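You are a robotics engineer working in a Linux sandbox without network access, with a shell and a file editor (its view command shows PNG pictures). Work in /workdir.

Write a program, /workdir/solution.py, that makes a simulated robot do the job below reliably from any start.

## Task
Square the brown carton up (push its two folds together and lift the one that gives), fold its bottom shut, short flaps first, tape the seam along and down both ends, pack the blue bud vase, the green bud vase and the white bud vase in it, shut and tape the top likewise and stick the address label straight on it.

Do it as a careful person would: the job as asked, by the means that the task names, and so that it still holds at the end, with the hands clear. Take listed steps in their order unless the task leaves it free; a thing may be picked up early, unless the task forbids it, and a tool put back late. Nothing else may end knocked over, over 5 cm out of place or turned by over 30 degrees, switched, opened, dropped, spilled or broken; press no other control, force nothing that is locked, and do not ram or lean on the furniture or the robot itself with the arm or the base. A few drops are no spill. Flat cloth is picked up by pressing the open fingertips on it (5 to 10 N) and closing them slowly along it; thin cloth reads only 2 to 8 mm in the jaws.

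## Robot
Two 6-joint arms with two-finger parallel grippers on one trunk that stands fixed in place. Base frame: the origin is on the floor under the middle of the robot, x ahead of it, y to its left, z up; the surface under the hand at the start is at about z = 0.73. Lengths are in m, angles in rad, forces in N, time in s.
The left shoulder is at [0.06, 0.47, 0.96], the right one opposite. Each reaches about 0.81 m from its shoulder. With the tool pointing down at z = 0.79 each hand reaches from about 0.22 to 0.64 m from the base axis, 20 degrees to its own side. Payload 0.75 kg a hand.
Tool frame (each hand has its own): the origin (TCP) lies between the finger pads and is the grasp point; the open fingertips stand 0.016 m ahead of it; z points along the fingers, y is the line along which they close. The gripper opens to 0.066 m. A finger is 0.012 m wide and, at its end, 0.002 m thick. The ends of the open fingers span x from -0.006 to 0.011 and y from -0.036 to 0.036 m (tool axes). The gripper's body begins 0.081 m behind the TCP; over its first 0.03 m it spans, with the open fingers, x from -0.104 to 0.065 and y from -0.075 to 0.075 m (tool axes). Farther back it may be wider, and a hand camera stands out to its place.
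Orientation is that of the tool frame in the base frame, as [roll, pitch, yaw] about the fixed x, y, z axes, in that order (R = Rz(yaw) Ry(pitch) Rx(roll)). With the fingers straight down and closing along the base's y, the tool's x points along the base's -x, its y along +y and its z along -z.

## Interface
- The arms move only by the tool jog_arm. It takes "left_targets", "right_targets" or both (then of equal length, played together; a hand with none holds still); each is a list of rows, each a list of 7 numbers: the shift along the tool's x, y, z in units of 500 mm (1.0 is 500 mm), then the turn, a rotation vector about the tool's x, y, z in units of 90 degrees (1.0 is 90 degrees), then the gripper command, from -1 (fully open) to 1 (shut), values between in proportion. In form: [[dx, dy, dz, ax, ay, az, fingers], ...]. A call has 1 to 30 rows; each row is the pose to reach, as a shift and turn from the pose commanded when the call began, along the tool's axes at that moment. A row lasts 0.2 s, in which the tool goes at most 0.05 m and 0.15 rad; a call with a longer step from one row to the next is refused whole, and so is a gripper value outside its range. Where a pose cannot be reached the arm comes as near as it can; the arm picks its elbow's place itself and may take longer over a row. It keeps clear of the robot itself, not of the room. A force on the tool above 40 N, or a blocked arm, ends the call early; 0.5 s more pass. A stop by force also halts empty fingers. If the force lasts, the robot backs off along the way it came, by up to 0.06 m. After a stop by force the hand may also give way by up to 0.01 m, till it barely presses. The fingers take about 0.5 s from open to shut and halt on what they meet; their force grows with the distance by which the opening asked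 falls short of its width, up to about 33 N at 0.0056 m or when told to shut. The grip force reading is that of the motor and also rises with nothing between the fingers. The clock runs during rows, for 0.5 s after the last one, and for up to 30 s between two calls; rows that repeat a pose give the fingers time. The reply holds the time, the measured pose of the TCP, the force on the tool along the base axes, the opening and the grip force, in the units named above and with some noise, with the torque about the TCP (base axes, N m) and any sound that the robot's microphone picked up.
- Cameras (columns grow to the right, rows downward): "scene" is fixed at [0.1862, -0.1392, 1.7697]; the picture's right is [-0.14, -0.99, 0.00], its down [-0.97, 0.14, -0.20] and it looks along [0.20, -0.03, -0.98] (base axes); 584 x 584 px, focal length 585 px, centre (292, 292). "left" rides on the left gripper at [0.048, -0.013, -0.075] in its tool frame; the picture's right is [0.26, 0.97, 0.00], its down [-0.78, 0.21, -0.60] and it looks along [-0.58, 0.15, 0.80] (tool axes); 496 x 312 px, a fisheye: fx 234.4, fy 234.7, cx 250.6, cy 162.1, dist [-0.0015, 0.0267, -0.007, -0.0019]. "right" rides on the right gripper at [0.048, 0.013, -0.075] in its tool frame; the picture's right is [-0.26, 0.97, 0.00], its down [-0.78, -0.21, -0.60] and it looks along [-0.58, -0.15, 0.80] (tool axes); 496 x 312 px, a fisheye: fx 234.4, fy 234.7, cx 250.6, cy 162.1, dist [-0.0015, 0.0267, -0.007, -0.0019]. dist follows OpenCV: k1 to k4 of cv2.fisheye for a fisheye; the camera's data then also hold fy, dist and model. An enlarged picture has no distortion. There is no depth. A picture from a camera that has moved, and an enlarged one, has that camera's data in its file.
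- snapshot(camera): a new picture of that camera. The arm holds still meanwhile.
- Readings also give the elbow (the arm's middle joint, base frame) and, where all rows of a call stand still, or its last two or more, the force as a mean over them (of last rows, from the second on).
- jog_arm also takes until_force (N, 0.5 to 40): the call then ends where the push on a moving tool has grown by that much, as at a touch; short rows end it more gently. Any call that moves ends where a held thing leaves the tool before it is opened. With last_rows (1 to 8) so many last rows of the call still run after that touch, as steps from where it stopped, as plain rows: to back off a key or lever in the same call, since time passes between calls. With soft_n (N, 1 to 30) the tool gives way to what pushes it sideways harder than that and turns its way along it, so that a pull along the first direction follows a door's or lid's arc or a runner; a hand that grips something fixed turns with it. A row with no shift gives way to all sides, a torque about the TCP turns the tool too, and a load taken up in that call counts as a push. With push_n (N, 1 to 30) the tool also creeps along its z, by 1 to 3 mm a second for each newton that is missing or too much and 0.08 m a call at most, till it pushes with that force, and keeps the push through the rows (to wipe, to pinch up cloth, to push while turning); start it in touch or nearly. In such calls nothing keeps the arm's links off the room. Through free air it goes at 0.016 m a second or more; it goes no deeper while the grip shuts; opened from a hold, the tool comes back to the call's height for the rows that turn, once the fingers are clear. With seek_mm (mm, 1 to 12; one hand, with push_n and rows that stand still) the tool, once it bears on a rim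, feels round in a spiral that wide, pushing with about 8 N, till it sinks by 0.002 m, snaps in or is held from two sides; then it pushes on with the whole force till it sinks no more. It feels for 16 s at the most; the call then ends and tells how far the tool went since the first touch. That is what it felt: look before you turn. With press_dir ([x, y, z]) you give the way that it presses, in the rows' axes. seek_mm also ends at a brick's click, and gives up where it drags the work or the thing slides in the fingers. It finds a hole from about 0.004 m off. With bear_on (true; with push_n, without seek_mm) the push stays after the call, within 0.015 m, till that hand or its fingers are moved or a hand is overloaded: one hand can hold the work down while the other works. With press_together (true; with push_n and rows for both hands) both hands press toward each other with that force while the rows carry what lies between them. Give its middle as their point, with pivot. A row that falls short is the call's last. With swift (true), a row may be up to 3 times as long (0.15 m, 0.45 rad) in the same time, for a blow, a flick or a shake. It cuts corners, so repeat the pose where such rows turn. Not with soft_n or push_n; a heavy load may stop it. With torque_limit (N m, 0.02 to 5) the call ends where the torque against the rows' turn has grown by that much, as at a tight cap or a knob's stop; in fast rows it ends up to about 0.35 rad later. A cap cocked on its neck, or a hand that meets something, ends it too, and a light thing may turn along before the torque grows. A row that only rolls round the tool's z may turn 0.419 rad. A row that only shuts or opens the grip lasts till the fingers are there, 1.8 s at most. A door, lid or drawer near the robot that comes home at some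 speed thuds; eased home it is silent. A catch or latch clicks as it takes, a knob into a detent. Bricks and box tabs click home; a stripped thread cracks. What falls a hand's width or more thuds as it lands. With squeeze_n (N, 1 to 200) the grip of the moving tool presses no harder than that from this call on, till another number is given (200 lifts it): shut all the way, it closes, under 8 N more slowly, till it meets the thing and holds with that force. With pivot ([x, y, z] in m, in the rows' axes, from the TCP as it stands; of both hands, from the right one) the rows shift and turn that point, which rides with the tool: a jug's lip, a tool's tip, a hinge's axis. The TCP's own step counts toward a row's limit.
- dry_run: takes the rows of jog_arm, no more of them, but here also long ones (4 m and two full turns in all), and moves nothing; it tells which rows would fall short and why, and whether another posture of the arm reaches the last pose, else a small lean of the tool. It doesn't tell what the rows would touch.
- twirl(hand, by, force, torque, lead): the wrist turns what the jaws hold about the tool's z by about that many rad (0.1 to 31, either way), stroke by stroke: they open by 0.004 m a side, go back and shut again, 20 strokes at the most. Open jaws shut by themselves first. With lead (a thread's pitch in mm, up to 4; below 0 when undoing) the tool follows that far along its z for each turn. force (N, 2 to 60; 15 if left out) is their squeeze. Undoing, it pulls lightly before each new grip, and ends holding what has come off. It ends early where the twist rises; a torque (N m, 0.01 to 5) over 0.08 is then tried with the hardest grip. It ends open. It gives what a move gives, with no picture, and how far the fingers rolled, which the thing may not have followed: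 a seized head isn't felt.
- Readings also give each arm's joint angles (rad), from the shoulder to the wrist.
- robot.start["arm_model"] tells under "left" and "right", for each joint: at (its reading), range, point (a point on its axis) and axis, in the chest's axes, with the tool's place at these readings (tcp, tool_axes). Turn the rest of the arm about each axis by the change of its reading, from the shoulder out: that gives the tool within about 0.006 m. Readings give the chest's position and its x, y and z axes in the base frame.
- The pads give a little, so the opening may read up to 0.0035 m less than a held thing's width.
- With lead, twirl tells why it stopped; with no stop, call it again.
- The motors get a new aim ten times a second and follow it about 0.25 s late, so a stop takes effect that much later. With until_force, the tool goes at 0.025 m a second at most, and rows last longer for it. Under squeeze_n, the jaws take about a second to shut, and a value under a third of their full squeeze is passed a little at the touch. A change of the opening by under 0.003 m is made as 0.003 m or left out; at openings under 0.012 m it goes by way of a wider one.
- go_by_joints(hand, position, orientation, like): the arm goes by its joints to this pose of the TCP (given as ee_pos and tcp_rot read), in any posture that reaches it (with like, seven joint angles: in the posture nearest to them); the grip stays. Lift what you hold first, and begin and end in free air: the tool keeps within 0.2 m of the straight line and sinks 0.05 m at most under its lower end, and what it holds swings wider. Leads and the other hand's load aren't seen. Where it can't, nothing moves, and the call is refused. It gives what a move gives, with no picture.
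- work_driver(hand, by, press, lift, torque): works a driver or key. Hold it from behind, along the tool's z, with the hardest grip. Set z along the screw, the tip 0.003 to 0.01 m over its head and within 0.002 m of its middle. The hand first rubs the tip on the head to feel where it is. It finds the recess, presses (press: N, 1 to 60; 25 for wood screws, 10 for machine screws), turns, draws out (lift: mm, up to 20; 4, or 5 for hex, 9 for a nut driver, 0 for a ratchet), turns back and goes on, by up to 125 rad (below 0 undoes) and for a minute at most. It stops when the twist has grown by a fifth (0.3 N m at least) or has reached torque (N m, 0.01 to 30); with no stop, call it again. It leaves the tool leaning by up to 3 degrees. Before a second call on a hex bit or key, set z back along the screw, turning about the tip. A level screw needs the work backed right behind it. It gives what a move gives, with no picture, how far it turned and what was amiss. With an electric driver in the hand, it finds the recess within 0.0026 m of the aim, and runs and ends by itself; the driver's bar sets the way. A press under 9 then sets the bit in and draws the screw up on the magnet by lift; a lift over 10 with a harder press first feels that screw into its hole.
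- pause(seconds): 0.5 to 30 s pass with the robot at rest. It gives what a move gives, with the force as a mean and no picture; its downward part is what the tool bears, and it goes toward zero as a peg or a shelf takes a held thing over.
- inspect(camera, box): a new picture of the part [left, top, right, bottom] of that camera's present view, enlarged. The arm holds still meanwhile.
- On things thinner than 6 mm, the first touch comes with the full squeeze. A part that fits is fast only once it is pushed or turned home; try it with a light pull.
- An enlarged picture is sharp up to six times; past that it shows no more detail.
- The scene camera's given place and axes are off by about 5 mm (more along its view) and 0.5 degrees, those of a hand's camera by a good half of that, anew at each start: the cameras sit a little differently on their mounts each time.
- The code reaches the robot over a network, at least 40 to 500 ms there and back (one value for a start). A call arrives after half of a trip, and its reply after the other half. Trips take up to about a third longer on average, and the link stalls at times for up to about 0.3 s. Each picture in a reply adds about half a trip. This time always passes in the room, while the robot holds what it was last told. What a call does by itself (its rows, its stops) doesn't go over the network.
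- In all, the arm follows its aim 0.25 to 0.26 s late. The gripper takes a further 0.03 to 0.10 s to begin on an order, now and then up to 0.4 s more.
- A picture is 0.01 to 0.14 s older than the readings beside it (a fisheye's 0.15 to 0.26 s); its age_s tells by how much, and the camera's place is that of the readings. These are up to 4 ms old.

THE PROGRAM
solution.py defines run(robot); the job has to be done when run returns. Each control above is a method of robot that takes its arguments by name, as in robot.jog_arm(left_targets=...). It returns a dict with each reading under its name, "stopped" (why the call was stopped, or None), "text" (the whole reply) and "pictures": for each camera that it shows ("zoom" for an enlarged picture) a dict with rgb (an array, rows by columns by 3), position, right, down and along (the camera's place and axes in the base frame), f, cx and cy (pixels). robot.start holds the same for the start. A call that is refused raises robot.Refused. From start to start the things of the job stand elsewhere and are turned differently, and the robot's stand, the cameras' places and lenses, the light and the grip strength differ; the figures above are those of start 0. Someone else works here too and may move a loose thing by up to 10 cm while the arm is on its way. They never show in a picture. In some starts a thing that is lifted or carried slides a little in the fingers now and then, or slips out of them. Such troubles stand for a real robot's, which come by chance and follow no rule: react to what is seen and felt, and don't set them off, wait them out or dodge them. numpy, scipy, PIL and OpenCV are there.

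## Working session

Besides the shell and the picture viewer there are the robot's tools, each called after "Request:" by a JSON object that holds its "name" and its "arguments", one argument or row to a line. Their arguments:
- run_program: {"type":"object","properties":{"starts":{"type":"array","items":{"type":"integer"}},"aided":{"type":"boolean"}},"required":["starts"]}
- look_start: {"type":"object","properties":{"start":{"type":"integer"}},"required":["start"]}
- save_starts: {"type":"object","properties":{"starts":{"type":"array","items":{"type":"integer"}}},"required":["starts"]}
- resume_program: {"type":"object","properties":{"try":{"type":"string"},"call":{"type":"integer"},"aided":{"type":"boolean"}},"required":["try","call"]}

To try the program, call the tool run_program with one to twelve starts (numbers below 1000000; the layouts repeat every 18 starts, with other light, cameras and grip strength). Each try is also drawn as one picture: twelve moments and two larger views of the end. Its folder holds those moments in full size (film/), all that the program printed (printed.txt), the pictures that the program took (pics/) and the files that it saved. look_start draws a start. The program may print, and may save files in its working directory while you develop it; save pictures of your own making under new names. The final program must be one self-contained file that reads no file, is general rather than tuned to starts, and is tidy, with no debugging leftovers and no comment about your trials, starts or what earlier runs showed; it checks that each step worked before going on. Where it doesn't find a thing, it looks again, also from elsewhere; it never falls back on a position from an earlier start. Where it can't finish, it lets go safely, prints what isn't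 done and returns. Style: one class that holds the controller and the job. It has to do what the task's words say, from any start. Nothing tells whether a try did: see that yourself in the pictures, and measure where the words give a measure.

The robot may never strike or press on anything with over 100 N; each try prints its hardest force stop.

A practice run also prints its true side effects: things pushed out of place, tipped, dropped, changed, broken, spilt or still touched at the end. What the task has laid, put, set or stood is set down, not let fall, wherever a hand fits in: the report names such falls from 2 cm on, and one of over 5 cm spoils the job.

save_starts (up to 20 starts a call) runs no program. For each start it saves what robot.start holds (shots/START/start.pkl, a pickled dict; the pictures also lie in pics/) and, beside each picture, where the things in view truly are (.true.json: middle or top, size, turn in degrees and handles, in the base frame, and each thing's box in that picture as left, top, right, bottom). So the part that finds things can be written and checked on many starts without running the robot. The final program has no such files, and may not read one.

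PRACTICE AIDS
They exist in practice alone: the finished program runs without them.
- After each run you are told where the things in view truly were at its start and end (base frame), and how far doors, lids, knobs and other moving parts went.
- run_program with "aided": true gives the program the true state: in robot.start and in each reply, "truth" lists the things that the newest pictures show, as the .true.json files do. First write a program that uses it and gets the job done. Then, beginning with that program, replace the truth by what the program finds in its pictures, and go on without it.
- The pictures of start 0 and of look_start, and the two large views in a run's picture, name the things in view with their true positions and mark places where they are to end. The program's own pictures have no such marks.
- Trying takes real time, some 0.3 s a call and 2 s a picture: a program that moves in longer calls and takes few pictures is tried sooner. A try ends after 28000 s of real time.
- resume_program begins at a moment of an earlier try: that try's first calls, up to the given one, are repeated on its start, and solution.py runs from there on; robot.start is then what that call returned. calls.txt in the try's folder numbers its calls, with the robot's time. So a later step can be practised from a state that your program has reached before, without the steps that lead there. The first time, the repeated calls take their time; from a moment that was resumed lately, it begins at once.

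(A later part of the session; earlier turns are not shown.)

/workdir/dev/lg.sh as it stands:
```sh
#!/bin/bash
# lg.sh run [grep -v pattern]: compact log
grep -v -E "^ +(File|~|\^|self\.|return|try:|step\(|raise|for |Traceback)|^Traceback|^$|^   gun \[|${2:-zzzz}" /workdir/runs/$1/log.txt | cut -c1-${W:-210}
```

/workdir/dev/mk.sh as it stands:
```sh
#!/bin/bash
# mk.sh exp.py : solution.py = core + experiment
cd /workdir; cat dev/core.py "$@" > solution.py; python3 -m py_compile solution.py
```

```bash
cd /workdir; ls runs | tail -12; wc -l src/*.py
```

```text
101_start4002
101_start4003
101_start4004
101_start4005
102_start4003
103_start4003
104_start4006
104_start4007
104_start4008
104_start4009
104_start4010
104_start4011
   289 src/1_base.py
   127 src/2_models.py
   223 src/3_vision.py
    49 src/4_calibration.py
   388 src/5_moves.py
   279 src/6_control.py
   209 src/7_find.py
   605 src/8_stages.py
   138 src/9_job.py
   144 src/dev.py
     8 src/e1.py
    84 src/e2.py
   464 src/e3.py
     4 src/ed.py
  2307 src/lib.py
     3 src/main.py
   122 src/mock.py
     9 src/t1.py
     6 src/t10.py
    14 src/t11.py
    11 src/t12.py
    20 src/t13.py
    31 src/t14.py
    13 src/t15.py
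    23 src/t16.py
    10 src/t17.py
     7 src/t18.py
    13 src/t19.py
    14 src/t2.py
    17 src/t20.py
    37 src/t21.py
    28 src/t22.py
    17 src/t23.py
    16 src/t24.py
     9 src/t25.py
    14 src/t26.py
    13 src/t27.py
    33 src/t28.py
     5 src/t29.py
    15 src/t3.py
     6 src/t30.py
     5 src/t31.py
    30 src/t32.py
    12 src/t33.py
    10 src/t34.py
    29 src/t35.py
     7 src/t36.py
    10 src/t37.py
    17 src/t38.py
    12 src/t39.py
    15 src/t4.py
    20 src/t40.py
    13 src/t41.py
    17 src/t42.py
    19 src/t5.py
    13 src/t6.py
     5 src/t7.py
    29 src/t8.py
     7 src/t9.py
    34 src/t_util.py
  6128 total
```

```bash
cd /workdir/src; cat dev/lg.sh; cat dev.py; cat mk.sh; cat x/all.py; cat main.py
```

```text
# ================================================================ development only
import pickle, time, traceback, builtins
LOG = open('log.txt', 'w', buffering=1)
def print(*a, loud=False):
    builtins.print(*a, file=LOG)
    if loud or globals().get('LOUD'): builtins.print(*a)
np.set_printoptions(precision=3, suppress=True, linewidth=200)


def true_box(things):
    A, B = [], []
    side = {'left': (-0.10175, 0, 0.0445), 'right': (0.10175, 0, 0.0445), 'front': (0, 0.06675, 0.048), 'back': (0, -0.06675, 0.048)}
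    for t in things:
        w = t['name'].split()
        if w[:2] != ['brown', 'carton'] or w[-1] == 'inside': continue
        x, y, h = side['front' if len(w) == 2 else w[2]]
        if w[-1] == 'flap': A.append([x, y, h if w[3] == 'top' else -h]); B.append(t['pivot'])
        else: A.append([x, y, 0]); B.append(t['centre'])
    if len(A) < 3: return None
    A, B = np.array(A), np.array(B); R = Rotation.align_vectors(B - B.mean(0), A - A.mean(0))[0].as_matrix()
    return pose(B.mean(0) - R @ A.mean(0), R)


def true_gun(things, guess):
    g = [t for t in things if t['name'] == 'red tape gun']
    if not g: return None
    g = g[0]
    def T(v): return pose(guess[:3, 3] + v[:3], Rotation.from_rotvec(v[3:]).as_matrix() @ guess[:3, :3])
    def f(v):
        G = T(v); x = G[:3, 0]
        r = [G[:3] @ [-0.1415, 0.051, 0, 1] - g['centre'], G[:3] @ [-0.2345, 0.0335, 0, 1] - g['handles'][0], [0.1 * (np.arccos(G[2, 2]) - g['tilt'] * DEG)], 0.002 * v[3:], [0.1 * (x[1] * np.cos(g['yaw'] * DEG) - x[0] * np.sin(g['yaw'] * DEG))]]
        r.append([0.5 * (np.abs(G[2, :3]) @ [0.307, 0.125, 0.058] - g['foot_top_z'][1] + g['foot_top_z'][0])])
        return np.concatenate(r)
    return T(min((least_squares(f, np.r_[0, 0, 0, guess[:3, 1] * a]) for a in (0.01, 0.3, -0.3)), key=lambda r: r.cost).x)


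class Spy:
    """Passes calls on to the robot and keeps the last reply, the truth and the time."""
    def __init__(self, robot):
        self.inner, self.start, self.Refused = robot, robot.start, robot.Refused
        self.things, self.known, self.time, self.calls, self.last = [], {}, 0, 0, robot.start
    def __getattr__(self, name):
        def call(**k):
            try: r = getattr(self.inner, name)(**k)
            except self.Refused as e:
                print('   refused', name, str(e)[:120]); raise
            self.calls += 1; self.time = r.get('time', self.time)
            if 'left_ee_pos' in r: self.last = r
            if r.get('truth'):
                self.things = r['truth']
                for t in r['truth']: self.known[t['name']] = t
            extra = [l[:150] for l in r['text'].split('\n') if l and ('reach' in l or not l.startswith(('left', 'right', 'time', 'chest', 'stops so far', 'heard: rip')))]
            if extra and name in ('jog_arm', 'go_by_joints'): print('   >>', self.calls, extra)
            return r
        return call


class Dev(Packer):
    def __init__(self, robot, state=None):
        self.shots = []; self.tag = ''; self.log = []
        super().__init__(Spy(robot))
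        if state:
            d = pickle.load(open('/workdir/runs/' + state + '.pkl', 'rb')); self.robot.calls = d.pop('calls'); self.robot.known = d.pop('known')
            d['order'] = {s: Order(*o) for s, o in d['order'].items()}
            d['load'] = {s: Load(*o) for s, o in d['load'].items()}
            self.__dict__.update(d); self.stands = d.get('stands', self.box is not None)
            if self.leads['left'][1, 1] > 0.011: self.leads = {side: np.zeros((2, 6)) for side in SIDES}
            if 'STOOD' in globals(): self.__dict__.update(STOOD)
    def developed(self, picture, camera):
        v = super().developed(picture, camera)
        self.shots.append(dict({k: x for k, x in v.items() if k != 'maps'}, call=self.robot.calls, truth=self.robot.things, tag=self.tag, errors=self.errors.copy(), white=np.median(self.whites[camera], axis=0) if self.whites[camera] else np.ones(3), qs=dict(self.q)))
        return v
    def play(self, orders, *a, **k):
        super().play(orders, *a, **k); self.jot(orders, 'jog')
    def send_by_joints(self, side, order):
        r = super().send_by_joints(side, order); self.jot([side], 'joints'); return r
    def jot(self, sides, how):
        r = self.robot.last
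        self.log += [(s, how, self.q[s].copy(), tuple(self.order[s]), np.r_[r[s + '_force'], r[s + '_wrist_torque']], self.tag, self.load[s].mass) for s in sides]
    def mark(self, name):
        self.wait(0.5)
        d = {k: v for k, v in self.__dict__.items() if k not in ('robot', 'shots', 'sightings', 'log') and not callable(v)}
        d['order'] = {s: tuple(o) for s, o in self.order.items()}; d['load'] = {s: tuple(o) for s, o in self.load.items()}; d['calls'] = self.robot.calls; d['known'] = self.robot.known
        d['sightings'] = [({k: x for k, x in v.items() if k not in ('maps', 'rgb')}, k, e) for v, k, e in self.sightings]
        pickle.dump(d, open(name + '.pkl', 'wb')); print('MARK', name, 'call', self.robot.calls, 't', self.robot.time)
    def note(self, *what): print('  ', *what)
    def attempt(self, name, step):
        self.tag = name; self.count = getattr(self, 'count', -1) + 1; self.mark('m%d' % self.count); print('STEP', self.count, name)
        try: return super().attempt(name, step)
        finally:
            self.see('after'); self.vrep()
            if self.box is not None and 'label' in name: self.lab('label')
    def recover(self):
        print('TROUBLE', self.count, 'call', self.robot.calls, traceback.format_exc().strip().split('\n')[-1][-90:], loud=True); print(traceback.format_exc()[-900:]); self.rep(); self.see('trouble', half=0.4)
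        print('  things', [(t['name'], t['centre'], t.get('tilt')) for t in self.robot.things if 'carton' not in t['name']])
        try: return super().recover()
        except Exception: print('IN RECOVER', traceback.format_exc()[-500:]); raise
    def save(self):
        pickle.dump(dict(shots=self.shots, errors=self.errors, known=self.robot.known, log=self.log), open('shots.pkl', 'wb'))
    def flaps(self):
        return ' '.join(''.join(w[0] for w in t['name'].split()[2:]) + '=%.1f' % t['now'] for t in sorted(self.robot.things, key=lambda t: t['name']) if 'now' in t)
    def grasp_from_truth(self):
        G0 = self.at('right') @ inverse(self.grasp); G = true_gun(self.robot.things, G0); B = true_box(self.robot.things)
        if G is None or B is None: return print('   gun unseen')
        G = shifted(G, standing(self.box, self.upright)[:3, 3] - B[:3, 3]) if not hasattr(self, 'gauge') else shifted(G, self.gauge)
        D = inverse(G0) @ G
        print('    gun slip', np.round(rotation_vector(D[:3, :3]) / DEG, 1), np.round(D[:3, 3] * 1000), 'roller', apply(inverse(standing(self.box, self.upright)), G[:3, 3]) - LONG_H * Z, self.opening['right'], len(self.heard), self.heard[-1:])
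        return G
    def lab(self, tag):
        self.zoom(standing(self.box, True)[:3, 3] + 0.05 * Z, 0.12); B = true_box(self.robot.things)
        for t in self.robot.things:
            if t['name'] == 'address label' and B is not None:
                B = B @ pose(0 * Z, spin(2, np.pi * (B[:3, 0] @ toward(self.box[2]) < 0)))
                print('   ', tag, np.round(1000 * (apply(inverse(B), t['centre']) - (LONG_H + CARD / 2) * Z), 1), 'yaw %.1f' % ((t['yaw'] - bearing(B[:3, 0]) / DEG) % 180 - 90), t['tilt'], t['foot_top_z'], 'box', B[:2, 3], round(bearing(B[:3, 0]) / DEG, 1))
    def vrep(self):
        B = true_box(self.robot.things)
        if B is not None and self.box is not None:
            if B[2, 2] < 0: return
            B = B @ pose(0 * Z, spin(2, np.pi * (B[:3, 0] @ toward(self.box[2]) < 0)))
            print('    vases', *[(np.round(1000 * (apply(inverse(B), t['centre']) + (LONG_H - CARD / 2 - 0.035) * Z)).astype(int).tolist(), t['tilt']) for t in self.robot.things if t['name'] == 'bud vase'])
    def legs(self, views, frame, side):
        for view in views:
            v = self.true(view)[0]; d = np.arange(0.004, 0.06, 0.002); spots = grid([-SIGN[side] * (HALF_L + CARD)], [0], LONG_H - d)
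            middle, *sides = (np.log(colours_at(v, apply(frame, spots + y * Y))) for y in (0.012, -0.04, 0.04))
            print('    leg', side, ''.join('#' if c > 0.1 else '.' for c in np.minimum(*(norm(middle - s) for s in sides))), '(4mm + 2mm each)')
            yield view
    def rep(self, tag=''):
        r = self.robot.last
        print(' ', tag, *[f"{s[0]} {tip_of(self.at(s))} e{np.round((self.at(s) - self.goal(s))[:3, 3] * 1000).astype(int)} F{np.round(r[s + '_force']).astype(int)}" for s in SIDES])
    def see(self, tag='', at=(0.39, -0.2, 0.82), half=0.22):
        self.tag = tag; self.zoom(np.array(at), half); B = true_box(self.robot.things)
        print(f' [{self.robot.time:.0f}] {tag}:', self.flaps(), '' if B is None else f'box {B[:3, 3]} yaw {bearing(B[:3, 0]) / DEG:.1f} z {B[:3, 2].round(2)}')
        return B


def run(robot):
    job = Dev(robot, globals().get('STATE'))
    t0 = time.time()
    try: experiment(job)
    except Exception: print(traceback.format_exc()[-600:], loud=True)
    finally: job.save(); print('end', job.robot.time, 'calls', job.robot.calls, 'real %.0f' % (time.time() - t0), 'step', getattr(job, 'count', None), loud=True)

#!/bin/bash
# mk.sh [dev file]: builds solution.py (final when no argument)
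cd /workdir/src; cat [0-9]_*.py > lib.py
if [ -n "$1" ]; then cat lib.py dev.py "$1" > ../solution.py; else cat lib.py main.py | grep -v '# dev$' > ../solution.py; fi
python3 -m py_compile ../solution.py

def experiment(J):
    J.work()

def run(robot):
    Packer(robot).work()cat: dev/lg.sh: No such file or directory
```

```bash
cd /workdir; cat dev/lg.sh; ls runs/104_start4006; cat runs/104_start4006/log.txt | cut -c1-220 | awk '/STEP 4/{f=1} f' | head -90
```

```text
#!/bin/bash
# lg.sh run [grep -v pattern]: compact log
grep -v -E "^ +(File|~|\^|self\.|return|try:|step\(|raise|for |Traceback)|^Traceback|^$|^   gun \[|${2:-zzzz}" /workdir/runs/$1/log.txt | cut -c1-${W:-210}
calls.txt
film
film.png
log.txt
m0.pkl
m1.pkl
m2.pkl
m3.pkl
m4.pkl
m5.pkl
pics
printed.txt
shots.pkl
solution.py
STEP 4 folding the short bottom flaps
   watch [0.06, 0.03, 0.0, 0.0, 0.02]
   box [ 0.401 -0.174] [136.268  91.394  -1.128 -10.238   2.068 -10.467] [] 0.8249594813614263
   still [-0.159 -0.741] [-0.247  1.08  -0.465  0.255 -0.04  -0.647] 0.8372093023255814
   box [ 0.419 -0.149] [120.152  96.38   -0.503  -8.949   2.038 -10.006] [] 0.8566433566433567
   still [-0.159 -1.143] [ 0.438  0.715 -0.474 -1.851 -0.598 -1.013] 0.9440298507462687
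  short l [ 0.388 -0.1    0.88 ] e[-2  1 -2] F[ 4 -5  8] r [ 0.449 -0.201  0.881] e[ 1 -2 -2] F[4 0 8]
  tuck l [ 0.388 -0.098  0.874] e[-2  3 -9] F[0 1 5] r [ 0.46  -0.224  0.849] e[-4 -1 -6] F[2 3 7]
   still [-0.45  10.108] [-1.239 -6.004 -2.501 -2.261  0.681  0.412] 0.8967391304347826
  tuck l [0.355 0.018 0.977] e[0 1 1] F[ 4 -6 -3] r [ 0.376 -0.066  0.849] e[-2 -2 -6] F[2 5 8]
   box [ 0.417 -0.134] [119.929  86.986  86.934 -11.064  89.528  -9.534] [] 0.8083491461100569
 [582] after:  
MARK m5 call 323 t 583.6
STEP 5 shutting and taping the bottom
   watch [0.06, 0.01, 0.0, 0.0, 0.04]
   box [ 0.417 -0.134] [119.896  87.1    86.344 -10.914  90.419  -9.593] [] 0.8198874296435272
   tow right [1, -90, 0] 0.02
   pinch 0.0023
   box [ 0.4   -0.165] [141.166  88.61   83.677  -9.489  90.879 -11.37 ] [] 0.7456140350877193
   still [-0.115 -0.974] [ 0.406 -0.753 -0.035  0.155  0.    -0.414] 0.7897196261682243
  long l [ 0.392 -0.14   0.898] e[-2  1  1] F[-6  8 12] r [ 0.373 -0.169  0.899] e[-1 -1  2] F[-4 -4 15]
  two l [ 0.367 -0.144  0.898] e[-3  2  1] F[ 10 -15   8] r [ 0.373 -0.168  0.899] e[ 0 -1  2] F[-2  0 13]
  held l [ 0.366 -0.142  0.898] e[-4  4  1] F[ 4 -6 12] r [ 0.343 -0.206  0.965] e[ 0  0 -1] F[ 9  6 -1]
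   gun q [-0.511 -0.063  2.55   1.294  0.495  1.195] [-0.511  0.457  2.56   2.2    0.601  0.16 ] 0.39622488753716173
   gun near [0.548 1.325 0.224] 1.0 59
   handle 0.0219
   slip [ 1.717 -0.617 -1.232] [-0.079 -2.64  -0.025] 0.9523809523809523
   still [3.788 6.023] [-1.353  1.158  0.     0.     0.     0.   ] 0.7244897959183674
   slip [ 0.808 -0.063  0.913] [-0.079 -3.256  0.102] 0.8809523809523809
   gun [ -0.13   -0.037 108.   ] [-0.132 -0.002 -0.028] []
   gun [ -0.116  -0.04  108.      6.      3.   ] [-0.112  0.    -0.043] ['heard: rip']
   gun [ -0.116  -0.008 108.      6.      3.   ] [-0.111  0.002 -0.013] []
   gun [ -0.124  -0.008 108.   ] [-0.123  0.    -0.007] []
   gun [-0.09   0.017 85.   ] [-0.092 -0.004  0.017] []
   slip [ 0.33  -0.093 -0.359] [ 0.015 -0.018 -0.05 ] 0.9024390243902439
   >> 398 ['heard: snap, rip']
   gun [-0.09   0.013 85.     0.     6.   ] [-0.088  0.     0.012] ['heard: snap, rip']
   gun [-0.09   0.013 85.     2.     3.   ] [-0.086 -0.001  0.012] []
Trouble with shutting and taping the bottom: the tape has torn.
TROUBLE 5 call 399 <run_path>.Trouble: the tape has torn
Traceback (most recent call last):
  File "solution.py", line 2279, in attempt
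    step()
    ~~~~^^
  File "solution.py", line 2211, in shut_and_tape
    self.tape_seam()
    ~~~~~~~~~~~~~~^^
  File "solution.py", line 1917, in tape_seam
    height = self.roll_tape(ROLLER_UP - 0.001, [(-0.09, 85), (-0.05, 85), (-0.01, 85)])
  File "solution.py", line 1870, in roll_tape
    raise Trouble('the tape has torn')
<run_path>.Trouble: the tape has torn

   l [ 0.363 -0.142  0.898] e[-7  4  1] F[ 0  0 13] r [ 0.497 -0.21   1.079] e[-2  3 -1] F[3 0 1]
 [716] trouble:  
  things []
   >> 404 ['heard: thud', 'stopped in row 12 (right hand): the held thing left the tool; the commanded pose is now the measured one']
   >> 409 ['stopped in row 12 (right hand): the force on the tool passed its limit at 40 N (the readings are from after the stop); the commanded pose is now the m']
   >> 412 ['stopped in row 3 (right hand): the force on the tool passed its limit at 40 N (the readings are from after the stop); the commanded pose is now the me']
IN RECOVER , grips)
    ~~~~~~~~~^^^^^^^^^^^^^^^^^^^^^^^^^^^^^^^^^^^
  File "solution.py", line 2383, in play
    super().play(orders, *a, **k); self.jot(orders, 'jog')
    ~~~~~~~~~~~~^^^^^^^^^^^^^^^^^
  File "solution.py", line 1178, in play
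    raise Trouble('an arm was stopped: ' + str(reply['stopped']))
<run_path>.Trouble: an arm was stopped: stopped in row 3 (right hand): the force on the tool passed its limit at 40 N (the readings are from after the stop); the commanded pose is now the measured one

   watch [0.07, 0.04, 0.0, 0.0]
   box [ 0.408 -0.158] [142.056  88.228  88.872  52.083  88.35   54.686] [0.44, 0.49, 0.51, 0.8, 0.73] 0.7992277992277992
   still [-0.89  -0.433] [ 0.552  0.247  0.31  -0.815  0.621 -1.218] 0.8888888888888888
   box [ 0.401 -0.172] [141.658  88.58   89.841  52.572  88.654  54.218] [0.47, 0.48, 0.51, 0.77, 0.72] 0.7799227799227799
   still [-0.439 -0.1  ] [ 0.527 -0.231  0.106 -1.711  0.879 -0.798] 0.8956043956043956
  long l [ 0.393 -0.146  0.898] e[-2  0  1] F[ 5 -6 13] r [ 0.374 -0.173  0.899] e[-1  0  2] F[-3 -2 13]
  two l [ 0.368 -0.15   0.897] e[-3  2  1] F[ 10 -14   7] r [ 0.374 -0.172  0.899] e[-1  1  2] F[-2 -1 13]
  held l [ 0.365 -0.148  0.897] e[-5  3  1] F[ 4 -4 12] r [ 0.345 -0.212  0.968] e[1 0 1] F[ 9  7 -2]
Trouble with shutting and taping the bottom: the tape gun was not found.
TROUBLE 5 call 497 <run_path>.Trouble: the tape gun was not found
Traceback (most recent call last):
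  File "solution.py", line 2279, in attempt
    step()
    ~~~~^^
  File "solution.py", line 2210, in shut_and_tape
    self.take_gun()
    ~~~~~~~~~~~~~^^
  File "solution.py", line 1796, in take_gun
    self.find_gun()
    ~~~~~~~~~~~~~^^
  File "solution.py", line 1440, in find_gun
    self.gun = self.search('the tape gun', 'right', [0.42, -0.58, GUN_Z], 0.36, fit)
```

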